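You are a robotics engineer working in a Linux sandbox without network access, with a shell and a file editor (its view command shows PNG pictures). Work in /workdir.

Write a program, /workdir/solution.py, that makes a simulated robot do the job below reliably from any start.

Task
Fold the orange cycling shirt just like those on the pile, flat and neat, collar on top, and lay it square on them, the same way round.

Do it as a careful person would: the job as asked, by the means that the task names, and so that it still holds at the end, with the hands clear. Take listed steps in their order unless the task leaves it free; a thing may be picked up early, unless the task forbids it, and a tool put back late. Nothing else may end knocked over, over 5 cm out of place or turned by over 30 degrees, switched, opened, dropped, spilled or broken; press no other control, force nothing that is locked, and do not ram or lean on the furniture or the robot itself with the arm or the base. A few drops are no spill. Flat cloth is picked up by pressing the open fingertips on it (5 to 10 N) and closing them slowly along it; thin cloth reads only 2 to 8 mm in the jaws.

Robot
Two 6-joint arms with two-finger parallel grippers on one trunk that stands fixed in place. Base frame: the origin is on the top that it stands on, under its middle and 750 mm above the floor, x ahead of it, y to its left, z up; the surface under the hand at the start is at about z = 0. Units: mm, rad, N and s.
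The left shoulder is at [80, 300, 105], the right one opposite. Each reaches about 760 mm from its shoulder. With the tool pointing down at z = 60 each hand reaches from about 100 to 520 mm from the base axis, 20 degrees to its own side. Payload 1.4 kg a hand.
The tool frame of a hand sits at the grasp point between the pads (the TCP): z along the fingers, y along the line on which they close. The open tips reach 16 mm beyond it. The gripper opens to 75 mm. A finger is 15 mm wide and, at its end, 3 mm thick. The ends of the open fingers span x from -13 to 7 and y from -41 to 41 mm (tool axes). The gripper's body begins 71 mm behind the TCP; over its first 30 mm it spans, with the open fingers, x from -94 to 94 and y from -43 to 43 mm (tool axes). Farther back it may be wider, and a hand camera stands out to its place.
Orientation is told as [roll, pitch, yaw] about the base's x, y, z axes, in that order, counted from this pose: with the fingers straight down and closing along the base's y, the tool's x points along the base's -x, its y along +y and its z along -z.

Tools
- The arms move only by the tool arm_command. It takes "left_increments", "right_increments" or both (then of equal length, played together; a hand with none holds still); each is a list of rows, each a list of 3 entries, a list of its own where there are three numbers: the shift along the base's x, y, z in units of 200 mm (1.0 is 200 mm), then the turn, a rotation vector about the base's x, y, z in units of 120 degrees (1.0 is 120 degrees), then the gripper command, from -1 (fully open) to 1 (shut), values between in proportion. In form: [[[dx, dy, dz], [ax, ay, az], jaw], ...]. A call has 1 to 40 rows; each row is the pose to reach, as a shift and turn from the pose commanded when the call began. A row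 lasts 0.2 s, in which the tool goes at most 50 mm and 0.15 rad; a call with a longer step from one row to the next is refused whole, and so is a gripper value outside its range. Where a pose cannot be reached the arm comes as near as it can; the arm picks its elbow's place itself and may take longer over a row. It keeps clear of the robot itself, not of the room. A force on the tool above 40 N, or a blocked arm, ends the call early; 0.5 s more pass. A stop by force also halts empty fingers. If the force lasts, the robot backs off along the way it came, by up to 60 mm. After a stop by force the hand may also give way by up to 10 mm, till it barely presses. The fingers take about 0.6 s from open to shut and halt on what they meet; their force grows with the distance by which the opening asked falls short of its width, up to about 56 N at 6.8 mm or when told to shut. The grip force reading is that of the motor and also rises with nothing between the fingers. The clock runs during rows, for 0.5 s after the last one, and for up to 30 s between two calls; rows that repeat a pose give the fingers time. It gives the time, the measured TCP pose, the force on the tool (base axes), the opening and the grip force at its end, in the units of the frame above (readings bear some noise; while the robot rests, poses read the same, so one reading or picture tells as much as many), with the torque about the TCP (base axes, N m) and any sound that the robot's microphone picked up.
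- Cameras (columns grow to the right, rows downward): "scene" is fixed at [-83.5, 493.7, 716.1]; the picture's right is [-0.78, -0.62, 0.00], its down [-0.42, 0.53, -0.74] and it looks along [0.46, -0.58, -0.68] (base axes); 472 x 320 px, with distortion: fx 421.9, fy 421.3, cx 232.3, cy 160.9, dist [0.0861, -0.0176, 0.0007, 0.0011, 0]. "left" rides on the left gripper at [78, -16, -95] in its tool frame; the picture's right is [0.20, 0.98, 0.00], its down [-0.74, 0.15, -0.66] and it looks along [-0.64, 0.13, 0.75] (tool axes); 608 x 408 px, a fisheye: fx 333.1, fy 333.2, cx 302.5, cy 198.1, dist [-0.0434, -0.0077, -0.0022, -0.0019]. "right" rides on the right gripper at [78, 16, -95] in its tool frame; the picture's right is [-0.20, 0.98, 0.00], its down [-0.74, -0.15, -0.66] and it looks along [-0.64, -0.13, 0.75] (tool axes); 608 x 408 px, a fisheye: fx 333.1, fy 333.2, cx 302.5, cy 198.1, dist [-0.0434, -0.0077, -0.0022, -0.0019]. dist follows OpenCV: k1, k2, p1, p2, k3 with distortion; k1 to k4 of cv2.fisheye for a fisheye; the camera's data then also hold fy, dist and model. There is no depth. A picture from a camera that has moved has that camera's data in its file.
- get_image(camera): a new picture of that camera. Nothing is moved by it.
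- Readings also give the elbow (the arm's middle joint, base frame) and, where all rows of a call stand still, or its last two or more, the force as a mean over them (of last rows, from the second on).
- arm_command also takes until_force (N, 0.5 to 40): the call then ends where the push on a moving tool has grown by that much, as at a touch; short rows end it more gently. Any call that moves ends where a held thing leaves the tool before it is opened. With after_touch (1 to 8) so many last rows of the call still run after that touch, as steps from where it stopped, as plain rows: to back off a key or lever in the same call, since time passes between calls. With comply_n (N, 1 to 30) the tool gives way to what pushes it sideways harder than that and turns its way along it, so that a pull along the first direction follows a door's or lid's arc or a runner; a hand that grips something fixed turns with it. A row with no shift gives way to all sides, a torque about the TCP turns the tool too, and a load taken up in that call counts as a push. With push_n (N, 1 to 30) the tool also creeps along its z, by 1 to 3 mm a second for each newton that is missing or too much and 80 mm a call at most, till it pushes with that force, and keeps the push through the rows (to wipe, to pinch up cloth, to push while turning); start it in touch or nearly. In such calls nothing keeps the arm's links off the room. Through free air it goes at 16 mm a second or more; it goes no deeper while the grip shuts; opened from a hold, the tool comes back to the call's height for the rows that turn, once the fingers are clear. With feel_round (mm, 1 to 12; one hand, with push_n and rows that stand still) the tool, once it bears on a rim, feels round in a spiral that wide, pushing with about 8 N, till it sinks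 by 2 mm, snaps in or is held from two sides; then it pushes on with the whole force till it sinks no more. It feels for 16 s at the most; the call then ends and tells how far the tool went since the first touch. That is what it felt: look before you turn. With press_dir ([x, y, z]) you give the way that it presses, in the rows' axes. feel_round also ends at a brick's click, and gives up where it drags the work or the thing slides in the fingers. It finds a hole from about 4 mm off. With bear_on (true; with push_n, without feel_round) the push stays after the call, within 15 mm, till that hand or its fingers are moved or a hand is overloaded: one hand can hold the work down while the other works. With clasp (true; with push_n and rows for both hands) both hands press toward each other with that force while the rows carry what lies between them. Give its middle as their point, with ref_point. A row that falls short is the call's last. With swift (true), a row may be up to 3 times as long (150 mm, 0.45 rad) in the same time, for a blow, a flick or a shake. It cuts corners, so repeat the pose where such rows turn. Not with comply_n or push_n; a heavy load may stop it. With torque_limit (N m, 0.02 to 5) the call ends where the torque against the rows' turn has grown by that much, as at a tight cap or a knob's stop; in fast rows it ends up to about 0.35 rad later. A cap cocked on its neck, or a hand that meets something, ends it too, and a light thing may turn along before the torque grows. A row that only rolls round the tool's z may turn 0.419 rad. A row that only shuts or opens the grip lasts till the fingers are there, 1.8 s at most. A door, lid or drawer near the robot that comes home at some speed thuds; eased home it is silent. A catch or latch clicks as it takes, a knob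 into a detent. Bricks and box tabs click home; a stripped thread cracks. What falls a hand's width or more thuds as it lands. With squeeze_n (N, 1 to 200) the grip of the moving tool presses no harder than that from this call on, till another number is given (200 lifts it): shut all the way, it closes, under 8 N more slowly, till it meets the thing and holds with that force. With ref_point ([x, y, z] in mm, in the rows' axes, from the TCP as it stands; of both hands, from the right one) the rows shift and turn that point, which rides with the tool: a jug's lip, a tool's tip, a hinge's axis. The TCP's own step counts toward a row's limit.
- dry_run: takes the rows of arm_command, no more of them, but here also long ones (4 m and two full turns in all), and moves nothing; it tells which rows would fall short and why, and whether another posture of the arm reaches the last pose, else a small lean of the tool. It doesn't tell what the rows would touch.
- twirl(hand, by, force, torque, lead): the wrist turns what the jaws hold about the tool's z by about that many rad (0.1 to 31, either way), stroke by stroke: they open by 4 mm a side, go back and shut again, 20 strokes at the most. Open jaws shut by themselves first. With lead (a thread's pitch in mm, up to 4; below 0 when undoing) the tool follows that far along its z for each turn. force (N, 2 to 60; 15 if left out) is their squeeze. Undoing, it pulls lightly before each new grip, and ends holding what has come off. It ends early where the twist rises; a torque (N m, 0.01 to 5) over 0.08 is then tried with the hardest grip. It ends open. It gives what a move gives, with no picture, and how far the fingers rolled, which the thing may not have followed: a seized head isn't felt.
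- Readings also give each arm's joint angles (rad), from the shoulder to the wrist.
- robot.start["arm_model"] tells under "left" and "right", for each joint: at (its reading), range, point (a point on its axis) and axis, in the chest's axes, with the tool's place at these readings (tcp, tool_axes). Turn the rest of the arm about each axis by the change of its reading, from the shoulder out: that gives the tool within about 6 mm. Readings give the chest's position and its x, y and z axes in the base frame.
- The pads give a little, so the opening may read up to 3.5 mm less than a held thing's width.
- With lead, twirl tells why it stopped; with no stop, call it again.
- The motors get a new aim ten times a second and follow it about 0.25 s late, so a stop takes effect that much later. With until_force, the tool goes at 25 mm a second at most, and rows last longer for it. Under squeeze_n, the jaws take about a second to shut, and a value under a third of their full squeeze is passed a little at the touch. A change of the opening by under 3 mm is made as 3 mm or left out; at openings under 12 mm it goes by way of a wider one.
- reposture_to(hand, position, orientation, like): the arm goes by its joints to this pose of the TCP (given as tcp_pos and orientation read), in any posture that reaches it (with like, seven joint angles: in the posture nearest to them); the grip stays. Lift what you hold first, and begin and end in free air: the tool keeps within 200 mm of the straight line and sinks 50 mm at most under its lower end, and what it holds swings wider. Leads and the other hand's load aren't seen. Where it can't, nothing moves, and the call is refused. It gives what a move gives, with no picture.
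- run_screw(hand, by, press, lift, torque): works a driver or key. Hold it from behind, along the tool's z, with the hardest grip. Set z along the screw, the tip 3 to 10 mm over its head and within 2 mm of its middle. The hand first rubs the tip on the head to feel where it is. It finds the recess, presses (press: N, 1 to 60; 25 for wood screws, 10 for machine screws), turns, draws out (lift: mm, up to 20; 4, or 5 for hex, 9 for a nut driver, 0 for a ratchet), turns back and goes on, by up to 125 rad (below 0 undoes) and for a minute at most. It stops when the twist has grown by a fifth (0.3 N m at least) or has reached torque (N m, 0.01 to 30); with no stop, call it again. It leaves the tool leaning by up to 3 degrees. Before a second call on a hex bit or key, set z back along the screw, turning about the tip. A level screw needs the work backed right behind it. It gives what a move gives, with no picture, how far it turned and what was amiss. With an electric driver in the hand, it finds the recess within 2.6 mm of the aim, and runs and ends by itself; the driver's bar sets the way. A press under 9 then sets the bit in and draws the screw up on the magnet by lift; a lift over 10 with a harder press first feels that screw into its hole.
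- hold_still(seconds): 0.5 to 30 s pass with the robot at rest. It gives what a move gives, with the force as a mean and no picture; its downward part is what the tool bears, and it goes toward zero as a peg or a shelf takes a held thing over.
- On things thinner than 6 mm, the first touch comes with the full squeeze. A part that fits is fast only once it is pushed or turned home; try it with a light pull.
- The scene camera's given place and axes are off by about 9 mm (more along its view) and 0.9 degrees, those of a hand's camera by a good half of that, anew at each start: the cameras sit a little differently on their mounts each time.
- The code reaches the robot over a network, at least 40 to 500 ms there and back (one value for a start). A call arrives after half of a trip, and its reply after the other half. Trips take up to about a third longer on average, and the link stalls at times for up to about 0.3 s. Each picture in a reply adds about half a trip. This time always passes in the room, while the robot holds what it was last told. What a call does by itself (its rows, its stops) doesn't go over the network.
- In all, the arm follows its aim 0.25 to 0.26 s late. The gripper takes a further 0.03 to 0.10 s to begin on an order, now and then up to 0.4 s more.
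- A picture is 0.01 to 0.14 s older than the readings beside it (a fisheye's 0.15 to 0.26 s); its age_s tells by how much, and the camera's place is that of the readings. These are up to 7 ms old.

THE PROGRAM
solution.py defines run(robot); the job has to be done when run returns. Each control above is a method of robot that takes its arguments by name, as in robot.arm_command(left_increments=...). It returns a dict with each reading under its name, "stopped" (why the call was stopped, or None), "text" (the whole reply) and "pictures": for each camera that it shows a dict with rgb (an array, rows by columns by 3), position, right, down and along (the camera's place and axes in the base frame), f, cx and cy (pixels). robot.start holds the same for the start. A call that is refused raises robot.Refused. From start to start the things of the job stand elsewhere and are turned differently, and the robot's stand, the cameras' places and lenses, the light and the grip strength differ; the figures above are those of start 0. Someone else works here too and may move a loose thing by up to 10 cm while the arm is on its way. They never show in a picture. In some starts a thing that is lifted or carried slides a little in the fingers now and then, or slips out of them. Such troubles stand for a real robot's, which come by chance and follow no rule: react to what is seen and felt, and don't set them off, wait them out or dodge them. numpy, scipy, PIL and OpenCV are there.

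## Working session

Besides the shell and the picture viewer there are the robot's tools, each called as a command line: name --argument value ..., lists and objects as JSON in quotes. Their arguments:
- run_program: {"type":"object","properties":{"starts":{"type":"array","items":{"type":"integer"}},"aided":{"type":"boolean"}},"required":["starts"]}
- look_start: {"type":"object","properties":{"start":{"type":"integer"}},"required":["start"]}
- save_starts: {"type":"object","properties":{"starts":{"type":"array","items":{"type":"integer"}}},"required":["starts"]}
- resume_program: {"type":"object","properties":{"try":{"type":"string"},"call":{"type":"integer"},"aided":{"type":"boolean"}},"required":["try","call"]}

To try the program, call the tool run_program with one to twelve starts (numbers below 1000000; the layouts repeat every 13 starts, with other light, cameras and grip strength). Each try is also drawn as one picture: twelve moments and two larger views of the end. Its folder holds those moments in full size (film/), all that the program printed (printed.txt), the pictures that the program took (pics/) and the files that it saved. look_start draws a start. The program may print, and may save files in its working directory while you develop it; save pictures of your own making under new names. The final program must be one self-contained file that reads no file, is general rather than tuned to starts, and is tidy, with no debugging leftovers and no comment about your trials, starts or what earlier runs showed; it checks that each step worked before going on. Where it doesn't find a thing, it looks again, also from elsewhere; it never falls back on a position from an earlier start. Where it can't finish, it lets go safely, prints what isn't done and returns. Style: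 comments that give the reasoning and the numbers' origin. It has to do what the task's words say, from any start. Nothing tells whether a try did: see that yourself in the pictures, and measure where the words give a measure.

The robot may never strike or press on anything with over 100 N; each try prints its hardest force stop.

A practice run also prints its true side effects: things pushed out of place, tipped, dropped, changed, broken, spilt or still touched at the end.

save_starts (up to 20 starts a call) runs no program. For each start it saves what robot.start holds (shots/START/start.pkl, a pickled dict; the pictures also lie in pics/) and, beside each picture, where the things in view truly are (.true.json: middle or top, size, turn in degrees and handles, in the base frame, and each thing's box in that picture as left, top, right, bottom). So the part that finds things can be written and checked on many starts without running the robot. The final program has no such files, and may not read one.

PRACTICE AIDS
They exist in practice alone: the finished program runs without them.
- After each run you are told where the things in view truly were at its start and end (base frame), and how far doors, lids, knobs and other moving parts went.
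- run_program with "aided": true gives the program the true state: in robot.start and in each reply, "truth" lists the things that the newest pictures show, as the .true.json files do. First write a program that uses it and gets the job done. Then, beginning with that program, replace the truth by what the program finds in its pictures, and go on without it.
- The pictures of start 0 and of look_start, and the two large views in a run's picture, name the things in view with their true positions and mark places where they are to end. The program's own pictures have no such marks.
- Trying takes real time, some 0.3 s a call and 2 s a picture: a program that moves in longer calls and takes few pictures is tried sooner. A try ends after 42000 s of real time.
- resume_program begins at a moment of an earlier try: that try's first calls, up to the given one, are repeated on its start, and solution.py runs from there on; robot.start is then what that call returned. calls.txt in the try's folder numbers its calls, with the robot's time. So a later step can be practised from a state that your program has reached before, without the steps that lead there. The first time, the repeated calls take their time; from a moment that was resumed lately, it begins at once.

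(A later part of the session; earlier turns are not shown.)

```bash
cd /workdir; cat src/d_job.py
```

```text
# ---------------------------------------------------------------- handling cloth

P = dict(vh=76, wide=8, apex=0.58, bulge=15, swing=(0.15, 0.4, 0.65, 0.88), sleeve_iron=20, push=10, slide_push=8, strip_press=250,
         hem_apex=0.5, hem_open=30, hem_in=17, hem_inset=19, hem_short=42, hem_z=18, hem_iron=12, hem_step=35, hem_across=False,
         fold_open=44, fold_in=8, fold_inset=19, tilt=0.13, lay_slope=0.85, lay_back=10, lay_short=33, drop=12, lay_iron=16, lay_step=18,
         spread=2, relay=True, stop=False)

RING = np.array([toward(a) for a in np.arange(0, 6.2, 0.5)])
ONE_PLY = 1.55      # mm; a doubled ply reads 1.3 in the jaws, the shirt's two plies 2.4 or more


def arc(start, end, headings, height, z_end, shares, bulge=(0, 0)):
    """Goals that turn a flap over. Cloth does not stretch, so the tips must stay inside the half
    circle about the crease."""
    return [aim_at(start + (end - start) * f + np.sin(np.pi * f) * np.asarray(bulge),
                   10 + (z_end - 10) * f + (height - (10 + z_end) / 2) * np.sin(np.pi * f)**0.8,
                   headings[0] + (headings[1] - headings[0]) * f) for f in (*shares, 1.0)]


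def mirror(point, a, b):
    d = unit(np.subtract(b, a))
    return 2 * (a + d * ((np.asarray(point) - a) @ d)) - point


def part(ways, first, last=None):
    return {arm: postures[first:last] for arm, postures in ways.items()}


def step_of(ways, i):
    return {arm: way[i] for arm, way in ways.items()}


def level(shifts):
    return np.pad(np.atleast_2d(shifts), ((0, 0), (0, 1)))


def amend(ways, i, shifts):
    for arm, q in shifted(step_of(ways, i), level(shifts)).items():
        ways[arm][i] = q


def pressing(postures, newtons):
    return {arm: arm.pressed(q, newtons) for arm, q in postures.items()}


def hover(grips, opening):
    """Brings the open fingertips 55 mm over their grips. Of two hands, the one that is high
    over the work goes first."""
    over = shifted(grips, [0, 0, 55], True)
    high = shifted(over, [0, 0, 55])
    for arm in sorted(grips, key=lambda arm: -arm.tip()[0][2]):
        arm.travel(high[arm], opening=opening)
    if move(through(over), 40, opening):
        raise Trouble("a hand could not get down to the table")
    note("hover", *grips)


def set_down(grips):
    """Lowers the fingertips till they touch. Returns by how much each is higher than planned."""
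    # Leaning, the 20 mm wide tips touch with a corner.
    depths = [[0, 0, 10 * abs(arm.tip(q)[1][2, 0]) - 4] for arm, q in grips.items()]
    move(through(shifted(grips, depths, True)), 16, touching=True)
    return [[0, 0, arm.tip()[0][2] - arm.tip(q)[0][2]] for arm, q in grips.items()]


def pinch(grips, opening):
    """Presses the hovering fingertips on the cloth, closes them slowly and lifts a little.
    Tells whether each hand has more than one ply."""
    touch = shifted(grips, set_down(grips), True)
    rows = through(*(pressing(touch, P['push'] + 0.6 * (-1)**i) for i in range(15)))
    move(rows, 16, [opening] * 2 + list(np.linspace(opening, 0, 13)[1:]) + [0], touching=True)
    note("shut", *grips)
    move(through(shifted(grips, [0, 0, 24], True)), 14, 0)
    note("pinched", *grips)
    return holding(grips, ONE_PLY)


def holding(arms, least=0.5):
    return all(arm.read("finger_gap") > least for arm in arms)


def aimed(arms):
    return {arm: arm.aimed_posture() for arm in arms}


def rise(arms):
    """Up to 120 mm at least, from where a quick move clears the pile; two hands also draw apart."""
    now = aimed(arms)
    tips = np.array([arm.tip(q)[0] for arm, q in now.items()])
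    up = np.outer(np.maximum(45, 120 - tips[:, 2]), [0, 0, 1])
    move(through(shifted(now, up / 2), shifted(now, up + (tips - tips.mean(0)) * [0.25, 0.25, 0])), 35)


def let_go(arms, forward=(0, 0), opening=30, iron=0):
    """Opens while moving on by `forward` (one for all hands, or one each), so that no finger rakes
    the flap back, strokes it flat for another `iron` mm and rises."""
    now, forward = aimed(arms), level(forward)
    clear = forward + iron * np.array([unit(f) for f in forward])
    steps = [shifted(now, by) for by in (forward / 2, forward, clear, clear + [0, 0, 14])]
    move(through(*steps), 15, [opening / 2] + [opening] * 3)
    rise(arms)


def carry(ways, step, first=1, last=None, swift=False):
    """Moves held cloth along a part of the ways. Where a hand loses it, the hands go back the way
    they came, which lays the cloth as it was, and let go. Tells whether they got through."""
    arm = next(iter(ways))
    for _ in range(3):
        stopped = move(part(ways, first, last), step, 0, swift=swift)
        if not stopped and holding(ways):
            return True
        first += int(np.argmin([np.linalg.norm(arm.tip(q)[0] - arm.tip()[0]) for q in ways[arm][first:last]]))
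        note("stopped", stopped, first)
        if not holding(ways):
            break
    if any(holding([arm]) for arm in ways):
        move({arm: way[first:0:-1] + [shifted({arm: way[0]}, [0, 0, 12])[arm]] for arm, way in ways.items()}, 25, 0)
    let_go(ways)
    return False


def displacement(arm, expected, z, centre, radius):
    """How far the cloth's edges round `centre` lie from the expected ones, as a hovering hand's own
    camera sees them, or None if they are not there at all."""
    seen = arm.picture().edges_near(centre, radius, z)[::3]
    if len(seen) < 12:
        note("inplace", arm.hand, len(seen))
        return None
    tree = cKDTree(expected)
    # The small second term keeps the shift along a straight edge, which cannot be seen, at zero.
    fit = least_squares(lambda d: np.r_[tree.query(seen - d + 100)[0], 0.3 * (d - 100)], [100.0, 100.0], loss="cauchy", f_scale=4, diff_step=0.01)
    note("inplace", arm.hand, len(seen), fit.x - 100, float(np.median(fit.fun[:-2])))
    return fit.x - 100 if np.median(fit.fun[:-2]) < 5 and np.linalg.norm(fit.x - 100) < 28 else None


# ---------------------------------------------------------------- making room

def placed(shape, origins, angles):
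    """The shape's points for each of these origins and angles; a shape for each will do too."""
    c, s = np.cos(angles)[:, None], np.sin(angles)[:, None]
    shape = np.asarray(shape, float)
    return origins[:, None] + np.stack([c * shape[..., 0] - s * shape[..., 1], s * shape[..., 0] + c * shape[..., 1]], -1)


def candidates(xs, ys, degrees):
    x, y, a = (g.ravel() for g in np.meshgrid(xs, ys, np.radians(degrees)))
    return np.c_[x, y], a


def only(frame):
    return frame.origin[None], np.array([frame.angle])


def rim(length, width):
    corners = box(length, width)
    return along_line(np.vstack([corners, corners[:1]]), 45)


def pushed(pile, origins, angles, pushes, share=1.0, gap=0.0):
    """Where the pile and the fingertips are after a share of these pushes (bearing in the pile's frame,
    length, curvature). The fingers slip along its side, so it only goes ahead and in curves, like a cart."""
    way, far, bend = pushes.T
    by = share * far * bend
    chord = share * far * np.sinc(by / 2 / np.pi)
    origins = placed(np.c_[chord, 0 * chord][:, None], origins, angles + way + by / 2)[:, 0]
    # Friction resists a curve with the force times 6000 mm^2 (between the values for a slab that bears
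    # evenly and at its corners) times the curvature; the fingertips stand that far off the middle.
    depth = np.where(np.abs(np.cos(way)) > 0.5, pile.length, pile.width) / 2 + 10 + gap
    return origins, angles + by, placed(np.c_[-depth, -6000 * bend][:, None], origins, angles + way + by)[:, 0]


class Job:
    def __init__(self, robot):
        self.robot = robot
        left, right = self.arms = [Arm(robot, hand) for hand in HANDS]
        left.other, right.other = right, left
        self.last = self.frame = self.shirt = self.pile = self.table = self.outline = self.packet = self.home = None
        self.doubted = False

    # ------------------------------------------------------------ choosing arms

    def alone(self, arm):
        arm.other.park()
        self.last = arm
        return arm

    def one_hand(self, ways, level=1):
        """The postures of the arm that goes one of these ways with least strain."""
        plans = [plan({arm: way}, level) for arm in self.arms for way in ways
                 if max(arm.reach(goal[0][:2]) for goal in way) < 700]
        postures, cost = min(plans, key=lambda p: p[1] - 3 * (self.last in p[0]), default=(None, np.inf))
        if cost > 60:
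            raise Trouble("the cloth is out of reach")
        note("plan", postures, cost)
        self.alone(*postures)
        return postures

    def two_hands(self, ways):
        """Both arms' postures for two ways side by side, the left one first."""
        postures, cost = plan(dict(zip(self.arms, ways)))
        note("plan", postures, cost)
        if cost > 75:
            raise Trouble("the cloth is out of the two hands' reach")
        return postures

    def strain(self, u, origins, angles, far=490, near=220):
        """By how many mm two hands side by side, at this u in each of these frames, are outside the zone
        where they hardly need to lean: not too far, nor too near their own bases, the other arm's base or
        the mast, and with the right arm not swung outward."""
        grips = np.moveaxis(placed([(u, 70), (u, -70)], origins, angles), 1, 0)
        x, y = (grips[1] - self.arms[1].base).T
        excess = [-y - 0.1 * x]
        for arm, grip in zip(self.arms, grips):
            excess += [arm.reach(grip) - far, near - arm.reach(grip), near - 30 - arm.other.reach(grip), near - 50 - np.hypot(*grip.T)]
        return np.linalg.norm(np.maximum(excess, 0), axis=0)

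    # ------------------------------------------------------------ looking

    def look(self, region, side=0):
        arm = min(self.arms, key=lambda arm: arm.reach(region.mean(0)) - 120 * (arm is self.last))
        return self.alone(arm).look(region, side)

    def survey(self):
        views = [View(self.robot.start["pictures"][arm.hand], arm) for arm in self.arms]
        seen = np.vstack([view.shirt_outline(2.5) for view in views])
        middle = np.clip(np.median(seen, axis=0), [330, -260], [430, 260]) if len(seen) else np.array([350.0, 0])
        views.append(self.look(middle + 250 * RING))
        near = self.last
        frame, misfit = find_flat_shirt(views[-1].shirt_outline(2.5))
        outline = frame.world(along_line(Shirt().outline, 60))
        for arm in sorted(self.arms, key=lambda a: a is not near):
            self.alone(arm)
            if arm is not near:
                views.append(arm.look(outline))
            first = np.sign(arm.posture()[5])
            # One view from low down, with the wrist as it is when it pinches.
            middle = frame.world([200, 0]) - arm.base
            out = np.clip((np.linalg.norm(middle) - 420) / 400, 0, 0.6)
            arm.travel(np.array([-arm.side * bearing(middle), 0.1 + out, 1.5 - out, 1.43, np.pi / 2, 0]))
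            views.append(arm.picture())
            views.append(arm.look(outline, -first))
        self.frame, self.shirt, misfit = calibrate(views, frame)
        note("calibrated", self, misfit)
        self.find_pile(views)
        self.table = Table(views, self.pile)
        note("table", self)

    def find_pile(self, views):
        """Looks where the views hint at a pile, then all over the table, and adds its views to them."""
        places, tried = [(300, y) for y in (0, 250, -250, 480, -480)] + [(500, y) for y in (200, -200)], []
        for _ in range(10):
            hints = [np.median(view.on_plane(rays, 30), axis=0) for view in views[::-1] if view.shut
                     for rays, _ in pile_edges(view) if len(rays) > 100]
            fresh = [np.array(p, float) for p in hints + places if p[0] > 120 and min(arm.reach(p) for arm in self.arms) < 560
                     and all(np.linalg.norm(p - old) > 60 for old in tried)]
            if not fresh:
                break
            tried.append(fresh[0])
            views.append(self.look(fresh[0] + 190 * RING))
            rays = pile_edge(views[-1], 30)
            if rays is not None:
                middle = fit_packet(views[-1].on_plane(rays, 30))[0].origin
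                views.append(self.last.look(middle + 170 * RING, -np.sign(self.last.posture()[5])))
                other = pile_edge(views[-1], 30)
                if other is not None:
                    height = pile_height(views[-2:], (rays, other), self.shirt)
                    self.pile = Packet(*fit_packet(views[-1].on_plane(other, height - 10))[:3], height)
                    for arm in self.arms:
                        arm.pile = self.pile
                    note("pile", self)
                    return
        raise Trouble("the pile of folded shirts was not found")

    def watch_pile(self):
        for radius in (170, 280):
            view = self.look(self.pile.frame.origin + radius * RING)
            rays = pile_edge(view, self.pile.height - 10)
            if rays is not None:
                self.pile.frame = fit_packet(view.on_plane(rays, self.pile.height - 10))[0]
                note("pile", self, view)
                return
        raise Trouble("the pile is no longer to be seen")

    def see_shirt(self, region, z):
        """Finds the whole outline of the orange cloth, if need be from elsewhere."""
        side, middle = 0, region.mean(0)
        for wider in (1, 1.2, 1.6):
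            view = self.look(middle + wider * (region - middle), side)
            edge = view.shirt_edge()
            if edge is not None:
                self.outline = view.on_plane(edge[0][edge[1]], z)
                if edge[1].mean() > 0.8 or wider > 1.5:
                    return view
                middle = (self.outline.min(0) + self.outline.max(0)) / 2
                region = region - region.mean(0) + middle
            side = -np.sign(self.last.posture()[5])
        raise Trouble("the orange shirt is no longer to be seen")

    def watch(self, folded=()):
        """Looks at the shirt from above and brings its frame up to date. The marks are the edges that
        folding leaves in place: collar, mid-hem and any unfolded side."""
        shirt, wide = self.shirt, 150 if len(folded) == 2 else 260
        view = self.see_shirt(self.frame.world([(u, v) for u in (-30, 120, 280, shirt.length + 20) for v in (-wide, 0, wide)]), 4)
        marks = [along_line(np.vstack([shirt.half[3::-1], shirt.half[1:4] * [1, -1]]), 3),
                 along_line([(shirt.length, -60), (shirt.length, 60)], 6)]
        marks += [along_line(shirt.half[4:] * [1, side], 25) for side in (1, -1) if side not in folded]
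        self.frame, share = follow(self.frame, np.vstack(marks), self.outline)
        note("watch", self, view, share)

    def watch_packet(self):
        packet = self.packet
        view = self.see_shirt(packet.frame.origin + 170 * RING, packet.height + 9)
        self.packet = fit_box(self.outline, packet.frame)
< truncated lines 316-382 >
... = solve({arm: (wanted + at(limit((wanted - tip)[:2], 25), 0), heading, wanted_tool[:, 2])}, steps[-1], True)[0]
        move(through(pressing(beyond, P['slide_push'])), 10, touching=True)
        here = {arm: arm.posture()}
        move(through(pressing(here, P['slide_push'] / 2), shifted(here, [0, 0, 25]), shifted(here, [0, 0, 110])), 30)

    def hem_strain(self, origins, angles):
        """`strain` for folding a strip whose collar lies so, and how far the hands then best draw it
        away from the robot between pinching its hem and folding."""
        hem, pulls = self.shirt.length - P['hem_in'], np.arange(10, 91, 10)
        later = [self.strain(hem + pull, origins, angles, 570) + self.strain(pull + P['hem_short'], origins, angles, 520) + 0.05 * pull for pull in pulls]
        return self.strain(hem, origins, angles) + np.min(later, axis=0), pulls[np.argmin(later, axis=0)]

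    def bring_in_reach(self):
        """Slides the strip, if need be, to a free place where both hands reach both its ends."""
        length, f = self.shirt.length, self.frame
        now = self.hem_strain(*only(f))[0][0]
        press = f.moved([P['strip_press'], 0])
        x, y = press.origin
        middles, angles = candidates(x + np.arange(-200, 201, 10), y + np.arange(-250, 251, 10), np.degrees(f.angle) + np.arange(-20, 21, 5))
        origins = placed([(-P['strip_press'], 0)], middles, angles)[:, 0]
        points = placed(rim(length + 10, 185) + [length / 2 - 8, 0], origins, angles)
        free = (self.table.margin(points).min(1) > 5) & (self.pile.distance(points).min(1) > 45)
        cost = np.where(free, self.hem_strain(origins, angles)[0], np.inf) + 0.12 * np.linalg.norm(middles - press.origin, axis=1) + 60 * np.abs(angles - f.angle)
        best = np.argmin(cost)
        note("goal", f.origin, float(np.degrees(f.angle)), float(now), origins[best], float(np.degrees(angles[best])), float(cost[best]))
        if cost[best] > now - 30:
            return False
        self.slide(press, Frame(middles[best], angles[best]), 4, (0, 0.4, -0.4))
        self.frame = Frame(origins[best], angles[best])
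        return True

    def hem_ways(self):
        """The hands' ways for the half fold, the collar's frame, how far it is drawn along and where each
        hand goes as it lets go. A slide leaves the strip bent, so each end is measured for itself."""
        u, length = self.frame.local(self.outline)[:, 0], self.shirt.length
        collar = square_up(self.outline[u < 0.55 * length], self.frame)
        collar = collar.moved([end_at(collar.local(self.outline), 0, -1), 0])
        hem = square_up(self.outline[u > 0.55 * length], self.frame.moved([length - 20, 0]))
        local = hem.local(self.outline)
        left, right = side_lines(local[u > 0.55 * length])
        half = (left[1] - right[1]) / 2 - P['hem_inset']
        pull = self.hem_strain(*only(collar))[1][0]
        note("strip", collar.origin, float(np.degrees(collar.angle)), *collar.seen(hem), float(half), pull)
        ways, releases = [], []
        for arm in self.arms:
            v = arm.side * half
            held = hem.world([end_at(local, v, 1) - P['hem_in'], v])
            # Jaws must be level to pinch, so a far hand can only lean about the line on which they close.
            gain = 85 * abs(np.sin(bearing(held - arm.base) - hem.angle))
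            across = P['hem_across'] or arm.reach(held) - gain > 475
            drawn, target = collar.world([(collar.local(held)[0] + pull, v), (pull + 12 + P['hem_short'], v)])
            heading = collar.angle + across * np.pi / 2
            ways.append([aim_at(held, 2, hem.angle + across * np.pi / 2), aim_at(drawn - (pull - 3) * collar.axes[0], 24, heading), aim_at(drawn, 22, heading)]
                        + arc(drawn, target, [heading] * 2, P['hem_apex'] * length / 2, P['hem_z'], (0.1, 0.3, 0.55, 0.82, 0.93)))
            releases.append(([-8, arm.side * 12] if across else [-15, 0]) @ collar.axes)
        return ways, collar, pull + 12, releases

    def fold_in_half(self):
        """Pinches the hem by its corners, draws the strip straight and lays the hem on the shoulders."""
        ways, collar, drawn, releases = self.hem_ways()
        ways = self.two_hands(ways)
        if not (self.take(ways, P['hem_open'], self.outline, 4, (1, 1, 1, 0.7, 0.4)) and carry(ways, 20, 1, 3) and carry(ways, P['hem_step'], 3, 7)):
            return False
        note("apex", *ways)
        # Just short of the shoulders, each hand looks where its own has got to.
        expected, collar = self.outline + drawn * collar.axes[0], collar.moved([drawn, 0])
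        shifts = [displacement(arm, expected, 4, collar.world([10, arm.side * 70]), 75) for arm in ways]
        shifts = [shift for shift in shifts if shift is not None]
        if shifts:
            mean = np.mean(shifts, axis=0)
            for i in (7, 8):
                amend(ways, i, [mean + limit(shift - mean, 3) for shift in shifts])
        if not carry(ways, 20, 7):
            return False
        note("laid", *ways)
        let_go(ways, releases, 18, P['hem_iron'])
        self.packet = Packet(collar.moved([100, 0]), 0, 0)
        return True

    # ------------------------------------------------------------ stacking

    def lay_strain(self, origins, angles):
        """`strain` over a pile that stands so, from where the hanging shirt touches it to where the hands let go."""
        half = self.pile.length / 2
        return self.strain(half - 15, origins, angles, 510) + self.strain(-half - 10, origins, angles, 500, 185)

    def best_pushes(self, cost, shirt=None):
        """The first of the best one or two pushes toward a place that `cost` finds good, clear of the
        shirt, and where they lead. No push, if the pile is best left alone."""
        pile, f = self.pile, self.pile.frame
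        kinds = np.array(list(itertools.product(np.arange(4) * np.pi / 2, np.r_[20:120:20, 120:400:30], np.arange(-4, 4.1, 1) / 1000)))

        def outcomes(origin, angle):
            fine = np.ones(len(kinds), bool)
            for share, gap in ((0, 30), (0.5, 0), (1, 0)):
                ends, turns, tips = pushed(pile, origin[None], np.full(len(kinds), angle), kinds, share, gap)
                fine &= np.abs(np.min([arm.reach(tips) for arm in self.arms], axis=0) - 375) < 165
                corners = placed(box(pile.length, pile.width), ends, turns)
                fine &= self.table.margin(corners).min(1) > 10 * (share > 0) - 10
                if shirt:
                    fine &= (shirt.distance(corners).min(1) > 25) & (shirt.distance(ends) > pile.width / 2 + 25) & (shirt.distance(tips) > 60)
            return ends, turns, np.where(fine, 0.05 * kinds[:, 1] + 1500 * np.abs(kinds[:, 2]), np.inf)

        plans = [(cost(*only(f))[0], None, f)]
        ends, turns, efforts = outcomes(f.origin, f.angle)
        for kind, end, angle, effort, left in zip(kinds, ends, turns, efforts, cost(ends, turns)):
            if np.isfinite(effort):
                then_ends, then_turns, then = outcomes(end, angle)
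                then += cost(then_ends, then_turns)
                i = np.argmin(then)
                plans += [(effort + left, kind, Frame(end, angle)), (effort + 20 + then[i], kind, Frame(then_ends[i], then_turns[i]))]
        return min(plans, key=lambda p: p[0])[1:]

    def push_pile(self, kind):
        """Pushes the pile by its lowest shirt's edge."""
        pile, f = self.pile, self.pile.frame
        way = []
        for share, gap in [(0, 30)] + [(s, 0) for s in np.linspace(0, 1, 6)]:
            (end,), (angle,), (tip,) = pushed(pile, *only(f), kind[None], share, gap)
            ahead = toward(angle + kind[0])
            way.append(aim_at(tip, 8, bearing(ahead) + np.pi / 2, 0.4 * ahead))
        note("goal", kind * [2 / np.pi, 1, 1000], end, float(np.degrees(wrap(angle))))
        pile.frame = Frame(end, angle)
        ways = self.one_hand([way], 7)
        hover(shifted(step_of(ways, 0), [0, 0, 20]), 74)
        move(ways, 18, touching=True)
        back = shifted(step_of(ways, -1), at(-25 * ahead, 0))
        move(through(back, shifted(back, [0, 0, 110])), 30)

    def pile_in_reach(self):
        return self.lay_strain(*only(self.pile.frame))[0] < 90

    def draw_pile_near(self):
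        """Brings the pile within both hands' reach, if it is not."""
        for _ in range(4):
            kind = None if self.pile_in_reach() else self.best_pushes(self.lay_strain, self.packet)[0]
            if kind is None:
                return
            self.push_pile(kind)
            self.watch_pile()

    def put_pile_back(self):
        """Pushes the pile home, following it by the shirt on top."""
        def away(origins, angles):
            return np.linalg.norm(origins - self.home.origin, axis=1) + 90 * np.abs(wrap(angles - self.home.angle))

        under = self.packet.frame.seen(self.pile.frame)
        for _ in range(4):
            kind = None if away(*only(self.pile.frame))[0] < 28 else self.best_pushes(away)[0]
            if kind is None:
                return
            self.push_pile(kind)
            self.packet.frame = self.pile.frame
            self.watch_packet()
            self.pile.frame = self.packet.frame.moved(*under)

    def turn_round(self):
        """Turns the folded shirt fold first to the robot, on a free place that both hands reach. Hanging
        from there and laid down away from the robot, it comes to lie the other side up, as the pile does."""
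        packet = self.packet
        # A far pile will be drawn to the middle, on its own side; the shirt makes room for that.
        pile = self.pile.frame if self.pile_in_reach() else Frame([330, 90 * np.sign(self.pile.frame.origin[1])], 0)
        radius = np.hypot(packet.length, packet.width) / 2
        origins, angles = candidates(np.arange(250, 480, 10), np.arange(-300, 301, 10), np.arange(-30, 41, 5))
        room = np.minimum(self.table.margin(origins) + 10, self.pile.distance(origins, pile) - 20)
        cost = (self.strain(-packet.length / 2, origins, angles, 450, 250) + 5 * np.maximum(radius - room, 0)
                + 0.1 * np.linalg.norm(origins - packet.frame.origin, axis=1) + 30 * np.abs(wrap(angles - pile.angle)))
        goal = Frame(origins[np.argmin(cost)], angles[np.argmin(cost)] + np.pi)
        note("goal", goal.origin, float(np.degrees(goal.angle)), float(cost.min()))
        self.slide(packet.frame, goal, 6)
        packet.frame = goal

    def lay_ways(self, aim):
        packet, height = self.packet, self.pile.height
        # The fold itself sets the way that the shirt will hang.
        local = packet.frame.local(self.outline)
        near_fold = local[local[:, 0] > packet.length / 2 - 50, 1]
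        middle, half = (near_fold.max() + near_fold.min()) / 2, max(np.ptp(near_fold) / 2 - P['fold_inset'], 60)
        corners = packet.frame.world([(end_at(local, v, 1) - P['fold_in'], v) for v in (middle + half, middle - half)])
        fold = Frame(corners.mean(0), bearing(corners[0] - corners[1]) - np.pi / 2)
        facing = np.sign(np.cos(fold.angle - aim.angle))
        swing = wrap(aim.angle - fold.angle + (facing < 0) * np.pi)
        hang, end = packet.length - P['lay_short'], packet.length / 2 - P['lay_short']
        top, first, lifted = height + hang + 22, end - hang - P['lay_back'], fold.moved([-0.2 * hang, 0])
        ways = []
        for side in (facing, -facing):
            v = side * (half + P['spread'])
            way = [aim_at(fold.world([0, side * half]), packet.height + 2, fold.angle, [-P['tilt'], -0.25 * side] @ fold.axes)]
            steps = [(fold.between(lifted, s * s, 0), packet.height + 20 + (top - packet.height - 20) * s) for s in (0.15, 0.55, 1)]
            steps += [(lifted.between(aim.moved([first, 0]), s, swing * s), top) for s in (0.33, 0.67, 1)]
            for s in (0.15, 0.35, 0.55, 0.75, 0.9, 1):
                z = height + P['drop'] + hang * (P['lay_slope'] * (1 - s) + (1 - P['lay_slope']) * np.sqrt(1 - s * s))
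                steps.append((Frame(aim.world([first + (end - first) * s, 0]), fold.angle + swing), z))
            ways.append(way + [aim_at(f.world([0, v]), z, f.angle, -0.25 * side * f.axes[1]) for f, z in steps])
        return ways

    def lay(self, aim):
        """Lifts the folded shirt by the corners of its fold and lays it on the pile, in the frame `aim`."""
        packet = self.packet
        ways = self.two_hands(self.lay_ways(aim))
        if not (self.take(ways, P['fold_open'], self.outline, packet.height + 9, (1, 1, 0.5)) and carry(ways, 28, 1, 4) and carry(ways, 22, 4, 7)):
            return False
        note("apex", *ways)
        if not carry(ways, P['lay_step'], 7):
            return False
        note("laid", *ways)
        let_go(ways, 16 * aim.axes[0], 34, P['lay_iron'])
        self.packet = Packet(aim, packet.length, packet.width, self.pile.height)
        return True

    def misfit(self):
        """By how much the shirt's edges miss the pile's at the most."""
        local, pile = self.pile.frame.local(self.outline), self.pile
        ends = [end_at(local, v, way) - way * pile.length / 2 for way in (-1, 1) for v in (-50, 50)]
        sides = [end_at(local[:, ::-1], u, way) - way * pile.width / 2 for way in (-1, 1) for u in (-70, 0, 80)]
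        note("misfit", np.round(ends), np.round(sides), *self.pile.frame.seen(self.packet.frame))
        return np.abs(ends + sides).max()

    def stack(self):
        aim = self.pile.frame
        for _ in range(4):
            if self.lay(aim):
                break
            self.watch_packet()
        else:
            raise Trouble("the folded shirt could not be lifted")
        self.watch_packet()
        if self.misfit() > 18 and P['relay'] and self.lay(aim):
            self.watch_packet()
            self.misfit()

    def run(self):
        self.survey()
        folded = []
        for side in (1, -1):
            for attempt in range(4):
                if folded or attempt:
                    self.watch(folded)
                if self.fold_sleeve(side, attempt):
                    break
            else:
                raise Trouble("a sleeve could not be pinched")
            folded.append(side)
        self.watch(folded)
        if self.bring_in_reach():
            self.watch(folded)
        for attempt in range(4):
            if self.fold_in_half():
                break
            self.watch(folded)
        else:
            raise Trouble("the hem could not be pinched")
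        self.watch_pile()
        self.home = self.pile.frame
        self.watch_packet()
        self.turn_round()
        self.draw_pile_near()
        self.watch_packet()
        self.stack()
        if not P['stop']:
            self.put_pile_back()
            for arm in self.arms:
                arm.park()


def run(robot):
    job = Job(robot)
    try:
        job.run()
    except Trouble as trouble:
        print("Not done:", trouble)
```

```bash
cd /workdir; sed -n 312,386p src/d_job.py
```

```text
    def watch_packet(self):
        packet = self.packet
        view = self.see_shirt(packet.frame.origin + 170 * RING, packet.height + 9)
        self.packet = fit_box(self.outline, packet.frame)
        self.packet.height = packet.height
        note("packet", self, view)

    # ------------------------------------------------------------ folding

    def take(self, ways, opening, expected, z=4, shares=(1, 0.5)):
        """Pinches the cloth at the start of the ways, or else leaves it and says so. Each hand first
        makes up for what its camera and its readings show it to be off."""
        grips = step_of(ways, 0)
        hover(grips, opening)
        shifts = [displacement(arm, expected, z, arm.tip()[0][:2], 120) for arm in grips]
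        # Someone may have moved the cloth. If a fresh look has just confirmed its place, that counts.
        self.doubted = any(shift is None for shift in shifts) and not self.doubted
        if self.doubted:
            rise(ways)
            return False
        shifts = np.array([(0 if shift is None else shift) + limit((arm.tip(q)[0] - arm.tip()[0])[:2], 10)
                           for shift, (arm, q) in zip(shifts, grips.items())])
        ways.update({arm: [q] + ways[arm][1:] for arm, q in shifted(grips, level(shifts), True).items()})
        for i, share in enumerate(shares, 1):
            amend(ways, i, share * shifts)
        grips = step_of(ways, 0)
        move(through(shifted(grips, [0, 0, 32], True)), 30)
        if not pinch(grips, opening):
            move(through(shifted(grips, [0, 0, 12])), 14)
            let_go(ways, opening=opening)
            return False
        return True

    def fold_sleeve(self, side, attempt):
        """Pinches a sleeve by its cuff and swings it, and the shirt's side with it, over the back."""
        f, cuff = self.frame, self.shirt.cuff * [1, side]
        inward = -side * normal(unit(cuff[1] - cuff[0]))
        crease = np.array([(0, side * (self.pile.width / 2 + P['wide'])), (self.shirt.length, side * P['vh'])])
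        held = cuff.mean(0) + 20 * inward + (0, 0, 14, -14)[attempt] * unit(cuff[1] - cuff[0])
        outward = mirror(held + inward, *crease) - mirror(held, *crease)
        target = mirror(held, *crease) + 22 * outward
        heading = f.angle + bearing(inward)
        way = arc(f.world(held), f.world(target), (heading, heading + wrap(bearing(-outward) - bearing(inward))),
                  P['apex'] * np.linalg.norm(target - held) / 2, 14, P['swing'], P['bulge'] * f.axes[0])
        ways = self.one_hand([[aim_at(f.world(held), 2, heading)] + way])
        if not (self.take(ways, 30, f.world(along_line(self.shirt.outline, 1))) and carry(ways, 125, 1, -1, True) and carry(ways, 20, len(way))):
            return False
        note("laid", *ways)
        let_go(ways, -15 * outward @ f.axes, 24, P['sleeve_iron'])
        return True

    def slide(self, start, goal, z, firsts=(np.pi / 2, np.pi / 4, -np.pi / 4, 0)):
        """Slides the cloth under the frame `start` to `goal` with two fingertips pressed on it."""
        ways, least = [], wrap(goal.angle - start.angle)
        for swing in (least, least - 2 * np.pi * np.sign(least)):
            shares = np.linspace(0, 1, 7 if abs(swing) > 0.8 else 4)
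            frames = [start.between(goal, min(1, (1.5 if abs(swing) > 2 else 1) * s), swing * s) for s in shares]
            if abs(swing) < 3.9:
                ways += [[aim_at(f.origin, z, f.angle + first) for f in frames] for first in firsts]
        ways = self.one_hand(ways, 9)
        (arm, way), = ways.items()
        hover({arm: way[0]}, 74)
        higher = set_down({arm: way[0]})
        steps = [shifted({arm: q}, higher, True) for q in way]
        move(through(*(pressing(step, P['slide_push']) for step in steps[:1] + steps)), 16, touching=True)
        note("laid", arm)
        # The soft wrist trails its aim; making up for that at the end brings the load to its goal.
        tip, tool = arm.tip()
        wanted, wanted_tool = arm.tip(steps[-1][arm])
        heading = 2 * bearing(wanted_tool[:, 1]) - bearing(tool[:, 1])
        beyond = solve({arm: (wanted + at(limit((wanted - tip)[:2], 25), 0), heading, wanted_tool[:, 2])}, steps[-1], True)[0]
        move(through(pressing(beyond, P['slide_push'])), 10, touching=True)
        here = {arm: arm.posture()}
        move(through(pressing(here, P['slide_push'] / 2), shifted(here, [0, 0, 25]), shifted(here, [0, 0, 110])), 30)
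```

```bash
cd /workdir; cat src/b_see.py src/c_pile.py
```

```text
# ---------------------------------------------------------------- seeing

def project(lens, rays):
    """Pixels of directions in a fisheye camera's own axes."""
    k = lens["dist"]
    r = np.hypot(rays[..., 0], rays[..., 1]) + 1e-9
    t = np.minimum(np.arctan2(r, rays[..., 2]), 1.45)
    scale = t * (1 + t**2 * (k[0] + t**2 * (k[1] + t**2 * (k[2] + t**2 * k[3])))) / r
    return np.stack([lens["cx"] + lens["f"] * rays[..., 0] * scale,
                     lens["cy"] + lens["fy"] * rays[..., 1] * scale], -1)


def unproject(lens, pixels):
    K = np.array([[lens["f"], 0, lens["cx"]], [0, lens["fy"], lens["cy"]], [0, 0, 1.0]])
    flat = cv2.fisheye.undistortPoints(pixels.reshape(-1, 1, 2).astype(float), K, np.array(lens["dist"], float))
    return np.c_[flat[:, 0], np.ones(len(pixels))]


def pick(image, pixels):
    """The image's values at these pixels, or at its rim for those beyond it."""
    column, row = np.moveaxis(pixels.round().astype(int), -1, 0)
    return image[row.clip(0, image.shape[0] - 1), column.clip(0, image.shape[1] - 1)]


def free_field(hand, margin):
    """Where a hand camera's picture shows neither its rim nor the shut fingers."""
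    free = np.zeros((408, 608), np.uint8)
    cv2.circle(free, (302, 198), 330, 1, -1)
    fingers = np.array([(303, 148), (321, 148), (345, 205), (424, 300), (424, 315), (466, 315), (480, 408),
                        (165, 408), (170, 345), (218, 335), (222, 290), (285, 205)])
    cv2.fillPoly(free, [fingers if hand == "right" else fingers * [-1, 1] + [605, 0]], 0)
    return cv2.erode(free, np.ones((2 * margin + 1,) * 2), borderValue=0) > 0


def colours(rgb):
    """Hue in degrees, saturation and value from 0 to 1, after taking out the camera's colour cast
    (judged by the bright, pale pixels, which are mostly table)."""
    image = cv2.GaussianBlur(rgb.astype(np.float32), (0, 0), 0.8)
    pale = (image.min(2) > 0.75 * image.max(2)) & (image.min(2) > 120)
    if pale.sum() > 2000:
        white = np.median(image[pale], axis=0)
        image *= white.mean() / white
    return np.moveaxis(cv2.cvtColor(image / 255, cv2.COLOR_RGB2HSV), -1, 0)


def is_orange(rgb):
    hue, saturation, value = colours(rgb)
    return ((hue < 33) | (hue > 352)) & (saturation > 0.36) & (value > 0.25)


class View:
    """A hand camera's picture, with the means to lay it on a level plane."""

    def __init__(self, picture, arm):
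        self.rgb, self.lens, self.arm = picture["rgb"], picture, arm
        self.read_place = np.array(picture["position"], float)
        self.read_axes = np.array([picture["right"], picture["down"], picture["along"]], float)
        _, tool, points, axes = arm.chain(arm.posture() - arm.offsets)
        # How the camera turns and shifts with the six joint offsets and the six of its mount.
        self.sway = np.block([[axes.T, tool, np.zeros((3, 3))],
                              [np.cross(axes, self.read_place - points).T, np.zeros((3, 3)), tool]])
        self.shut = arm.opening < 5

    def pose(self, error=None):
        if error is None:
            error = self.sway @ np.r_[self.arm.offsets, self.arm.mount]
        return self.read_place + error[3:], self.read_axes @ turn(error[:3]).T

    def on_plane(self, rays, z, error=None):
        place, axes = self.pose(error)
        d = rays @ axes
        return place[:2] + d[:, :2] * ((z - place[2]) / np.minimum(d[:, 2], -0.05))[:, None]

    def blobs(self, mask):
        """Outlines, in pixels, of the mask's sizeable patches, the largest first."""
        mask = cv2.morphologyEx(mask.astype(np.uint8), cv2.MORPH_OPEN, np.ones((3, 3)))
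        found = cv2.findContours(mask, cv2.RETR_EXTERNAL, cv2.CHAIN_APPROX_NONE)[0]
        return [c[:, 0].astype(float) for c in sorted(found, key=cv2.contourArea, reverse=True)
                if cv2.contourArea(c) > 1500]

    def edge(self, outline):
        """Rays to an outline, set to a fraction of a pixel, which of them are the thing's own edge
        (and not the picture's or a finger's), and which have bare table beside them."""
        tangent = np.roll(outline, -3, 0) - np.roll(outline, 3, 0)
        across = tangent[:, ::-1] * [-1, 1] / (np.hypot(*tangent.T)[:, None] + 1e-9)
        probe = outline[:, None] + across[:, None] * np.arange(-4, 4.1, 0.5)[:, None]
        colour = np.stack([map_coordinates(self.rgb[..., i].astype(float), [probe[..., 1], probe[..., 0]],
                                           order=1, mode="nearest") for i in range(3)], -1)
        inner, outer = colour[:, :2].mean(1), colour[:, -2:].mean(1)
        change = (outer - inner)[:, None]
        share = ((colour - inner[:, None]) * change).sum(-1) / ((change * change).sum(-1) + 1)
        pixels = outline + across * (4.25 - 0.5 * share.clip(0, 1).sum(1))[:, None].clip(-2, 2)
        own = pick(free_field(self.arm.hand, 4), outline)
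        if not self.shut:
            own = (outer.max(1) > 110) & (np.abs(outline - [303.5, 203.5]) < [298, 198]).all(1)
        table = (outer.min(1) > 90) & (outer.min(1) > 0.7 * outer.max(1))
        return unproject(self.lens, pixels), own, own & table

    def shirt_edge(self):
        """`edge` for the orange patch that borders most on the table: wood in the room is orange too."""
        edges = [self.edge(outline) for outline in self.blobs(is_orange(self.rgb))[:6]]
        edges = [e for e in edges if e[2].sum() > 60]
        return max(edges, key=lambda e: e[2].sum()) if edges else None

    def shirt_outline(self, z):
        """Points on the shirt's edge, which lies about z over the table."""
        edge = self.shirt_edge()
        return np.zeros((0, 2)) if edge is None else self.on_plane(edge[0][edge[1]], z)

    def edges_near(self, xy, radius, z):
        """Points near xy where orange cloth borders on the table; the fingers may part it into patches."""
        edges = [self.edge(outline) for outline in self.blobs(is_orange(self.rgb))[:6]]
        points = self.on_plane(np.vstack([np.zeros((0, 3))] + [rays[table] for rays, _, table in edges]), z)
        return points[np.linalg.norm(points - xy, axis=1) < radius]


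class Shirt:
    """A T-shirt's cut in its own frame, from the middle of the collar's back edge.

    The numbers are this kind of shirt's outline, measured in calibrated pictures; `stretch`
    fits them to the one on the table."""

    CUT = np.array([(0, 0), (-2, 23), (-8, 42), (-17, 53), (-5, 66), (28, 147), (62, 210), (94, 260),
                    (187, 203), (170, 165), (433, 165)], float)

    def __init__(self, stretch=(1, 1)):
        self.half = self.CUT * stretch
        self.outline = np.vstack([self.half[::-1], self.half[1:] * [1, -1]])
        self.top, self.length = self.half[3, 0], self.half[-1, 0]
        self.cuff, self.armpit, self.corner = self.half[7:9], self.half[9], self.half[10]


def find_flat_shirt(points):
    """The frame that lays the cut best on these edge points, and their median misfit."""
    points = points[::max(1, len(points) // 120)]
    outline, middle, fits = Shirt().outline, (points.min(0) + points.max(0)) / 2, []
    for angle in np.arange(0, 2 * np.pi, np.pi / 8):
        fit = least_squares(lambda x: edge_distance(Frame(x[:2], x[2]).local(points), outline),
                            np.r_[middle - 200 * toward(angle), angle], loss="soft_l1", f_scale=8,
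                            x_scale=[1, 1, 0.005], max_nfev=25)
        fits.append((fit.cost, Frame(fit.x[:2], wrap(fit.x[2])), np.median(np.abs(fit.fun))))
    return min(fits, key=lambda f: f[0])[1:]


def calibrate(views, frame):
    """Fits the shirt's place and size and both arms' errors so that all views of the flat shirt agree.

    Sets the arms' offsets and mounts; returns the shirt's frame, its cut and the median misfit."""
    seen = [(view, view.shirt_edge()) for view in views]
    seen = [(view, edge[0][edge[2]][::4]) for view, edge in seen if edge is not None]
    # Expected sizes of the unknowns: the joints' add up to the stated 2 to 6 degrees at the hand.
    arm_spread = np.r_[np.radians([1, 1, 1.5, 1.5, 1.5, 2.5, 0.4, 0.4, 0.4]), 3, 3, 3]
    view_spread = np.r_[np.radians([0.3] * 3), 1.5, 1.5, 1.5]
    spread = np.r_[100, 100, 0.3, 0.01, 0.01, arm_spread, arm_spread, np.tile(view_spread, len(seen))]
    x = np.zeros(len(spread))

    def misfit(view, rays, y):
        return edge_distance(frame.moved(y[:2], y[2]).local(view.on_plane(rays, 2.5, y[5:])), Shirt(1 + y[3:5]).outline)

    steps = np.r_[0.1, 0.1, [2e-4] * 6, 0.1, 0.1, 0.1]
    for trusted in (30, 20, 12, 8, 5, 3, 2, 1.5, 1.5, 1.5):     # mm; worse points count for little
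        curvature, pull, errors = np.diag(spread**-2), x / spread**2, []
        for i, (view, rays) in enumerate(seen):
            mix = np.zeros((11, len(x)))
            mix[:5, :5] = np.eye(5)
            first = 5 + 12 * HANDS.index(view.arm.hand)
            mix[5:, first:first + 12] = view.sway
            mix[5:, 29 + 6 * i:35 + 6 * i] = np.eye(6)
            y = mix @ x
            error = misfit(view, rays, y)
            J = np.array([(misfit(view, rays, y + d) - error) / d.sum() for d in np.diag(steps)]).T @ mix
            weight = 1 / (1 + (error / trusted)**2)**2 / trusted**2
            curvature += J.T @ (J * weight[:, None])
            pull += J.T @ (error * weight)
            errors += list(np.abs(error))
        x -= np.linalg.solve(curvature, pull)
    for view, _ in seen:
        first = 5 + 12 * HANDS.index(view.arm.hand)
        view.arm.offsets, view.arm.mount = x[first:first + 6], x[first + 6:first + 12]
    return frame.moved(x[:2], x[2]), Shirt(1 + x[3:5]), np.median(errors)


def follow(frame, marks, outline):
    """Moves the frame so that its marks lie on the outline; also gives the share of them that do."""
    tree = cKDTree(outline)

    def misfit(x):
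        return tree.query(frame.moved(x[:2], x[2]).world(marks))[0]

    # Someone may have moved the shirt by up to 100 mm.
    guesses = sorted(itertools.product(range(-100, 101, 20), range(-100, 101, 20), [0]), key=lambda x: np.minimum(misfit(x), 25).sum())
    fits = [least_squares(misfit, x, loss="soft_l1", f_scale=3, x_scale=[1, 1, 0.005], max_nfev=30) for x in [(0, 0, 0)] + guesses[:4]]
    fit = min(fits, key=lambda f: f.cost)
    return frame.moved(fit.x[:2], fit.x[2]), np.mean(fit.fun < 6)


class Table:
    """A map, in cells of 10 mm, of where the views show table or the flat shirt on it."""

    CELLS = np.stack(np.meshgrid(np.arange(0, 800, 10.0), np.arange(-800, 800, 10.0), indexing="ij"), -1)

    def __init__(self, views, pile):
        votes = np.zeros(self.CELLS.shape[:2])
        for view in views:
            place, axes = view.pose()
            rays = np.dstack([self.CELLS, 0 * votes]) - place
            pixels = project(view.lens, rays @ axes.T)
            _, saturation, value = colours(view.rgb)
            bare = pick((saturation < 0.25) & (value > 0.45) | is_orange(view.rgb), pixels)
            seen = pick(free_field(view.arm.hand, 8), pixels) & (place[2] > 0.55 * np.linalg.norm(rays, axis=-1))
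            votes += view.shut * seen * np.where(bare, 1.1, -1)
        # The pile hides the table under and just behind it.
        under = edge_distance(self.CELLS.reshape(-1, 2), pile.corners()).reshape(votes.shape) < 25
        free = np.pad((votes > 0) | under, 1).astype(np.uint8)
        self.margins = 10 * cv2.distanceTransform(cv2.morphologyEx(free, cv2.MORPH_CLOSE, np.ones((3, 3))), cv2.DIST_L2, 3) - 5

    def margin(self, points):
        """How far each point lies from the table's edge or anything fixed on it."""
        return pick(self.margins, ((points - self.CELLS[0, 0]) / 10 + 1)[..., ::-1])


class Packet:
    """A folded shirt: its frame (from its middle, u from the collar to the fold), its size, and the
    height of the surface on which the next thing lies."""

    def __init__(self, frame, length, width, height=0.0):
        self.frame, self.length, self.width, self.height = frame, length, width, height

    def corners(self, frame=None):
        return (frame or self.frame).world(box(self.length, self.width))

    def distance(self, points, frame=None):
        beyond = np.abs((frame or self.frame).local(points)) - [self.length / 2, self.width / 2]
        return np.linalg.norm(np.maximum(beyond, 0), axis=-1)


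def side_lines(local):
    """Offset and slope of the left and right edges of a long patch, from the middle of its length."""
    u0, u1 = local[:, 0].min(), local[:, 0].max()
    middle = local[np.abs(local[:, 0] - (u0 + u1) / 2) < 0.33 * (u1 - u0)]
    centre = (middle[:, 1].min() + middle[:, 1].max()) / 2
    return [np.polyfit(*middle[side * (middle[:, 1] - centre) > 0].T, 1) for side in (1, -1)]


def square_up(points, frame):
    """The frame shifted sideways and turned to run midway between these points' two side edges."""
    for _ in range(2):
        left, right = side_lines(frame.local(points))
        frame = frame.moved([0, (left[1] + right[1]) / 2], np.arctan((left[0] + right[0]) / 2))
    return frame


def end_at(local, v, way):
    """How far along u an outline reaches at this v, forward (way 1) or backward (-1)."""
    half = local[way * (local[:, 0] - local[:, 0].mean()) >= 0]
    off = np.abs(half[:, 1] - v)
    return way * (way * half[off <= max(7, off.min()), 0]).max()


def fit_box(points, frame):
    """The packet whose outline these points are, and which lies roughly along `frame`."""
    frame = square_up(points, frame)
    near, far = np.percentile(frame.local(points)[:, 0], [1, 92])
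    frame = frame.moved([(near + far) / 2, 0])
    left, right = side_lines(frame.local(points))
    return Packet(frame, far - near, left[1] - right[1])


def fit_packet(points):
    """Frame (from the middle, u away from the collar), length and width of a folded shirt's outline,
    and the depth of the collar's notch, which tells that end from the fold."""
    centre, size, degrees = cv2.minAreaRect(points.astype(np.float32))
    frame = square_up(points, Frame(centre, np.radians(degrees + (90 if size[1] > size[0] else 0))))
    left, right = side_lines(frame.local(points))
    u, v = frame.local(points).T
    width = left[1] - right[1]

    def notch(way):
        middle, wings = np.abs(v) < 0.08 * width, np.abs(np.abs(v) - 0.27 * width) < 0.1 * width
        if not middle.any() or not wings.any():
            return 0.0
        return np.mean([(way * u[wings & (s * v > 0)]).max(initial=0) for s in (1, -1)]) - (way * u[middle]).max()

    depths = notch(-1), notch(1)
    frame = frame.moved([(u.min() + u.max()) / 2, 0], 0 if depths[0] > depths[1] else np.pi)
    return frame, u.max() - u.min(), width, max(depths) - min(depths)


def pile_edges(view):
    """Rays to the edge of each coloured patch, other than orange, that stands on the table: to the
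    top shirt's own edge, going by the patch's chief colour."""
    hue, saturation, value = colours(view.rgb)
    coloured = (saturation > 0.3) & (value > 0.15) & ~is_orange(view.rgb)
    for outline in view.blobs(coloured)[:8]:
        if view.edge(outline)[2].mean() < 0.3:
            continue
        patch = cv2.fillPoly(np.zeros(hue.shape, np.uint8), [outline.astype(np.int32)], 1).astype(bool) & coloured
        chief = np.argmax(np.histogram(hue[patch], 24, (0, 360))[0]) * 15 + 7.5
        for top in view.blobs(patch & (np.abs(wrap(np.radians(hue - chief))) < 0.7))[:1]:
            rays, own, _ = view.edge(top)
            yield rays[own], own.mean()


def pile_edge(view, height):
    """Rays to the whole edge of a folded shirt that this view shows, or None."""
    for rays, whole in pile_edges(view):
        points = view.on_plane(rays, height)
        size = np.sort(cv2.minAreaRect(points.astype(np.float32))[1]) if len(points) > 50 else (0, 0)
        if whole > 0.97 and size[0] > 120 and size[1] < 330 and fit_packet(points)[3] > 6:
            return rays
    return None


def pile_height(views, edges, shirt):
    """The pile's height, from how large its top shirt looks: folded, that is half as long as the flat
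    one, less 5 mm for the turn. Its edge lies 10 mm under its top, and each shirt adds 21 mm."""
    heights = []
    for view, rays in zip(views, edges):
        eye = view.pose()[0][2]
        heights.append(eye + 10 - eye * ((shirt.length - shirt.top) / 2 - 5) / fit_packet(view.on_plane(rays, 0))[1])
    note("height", np.array(heights))
    return 21.0 * max(2, int(np.mean(heights) / 21 + 0.25))
```

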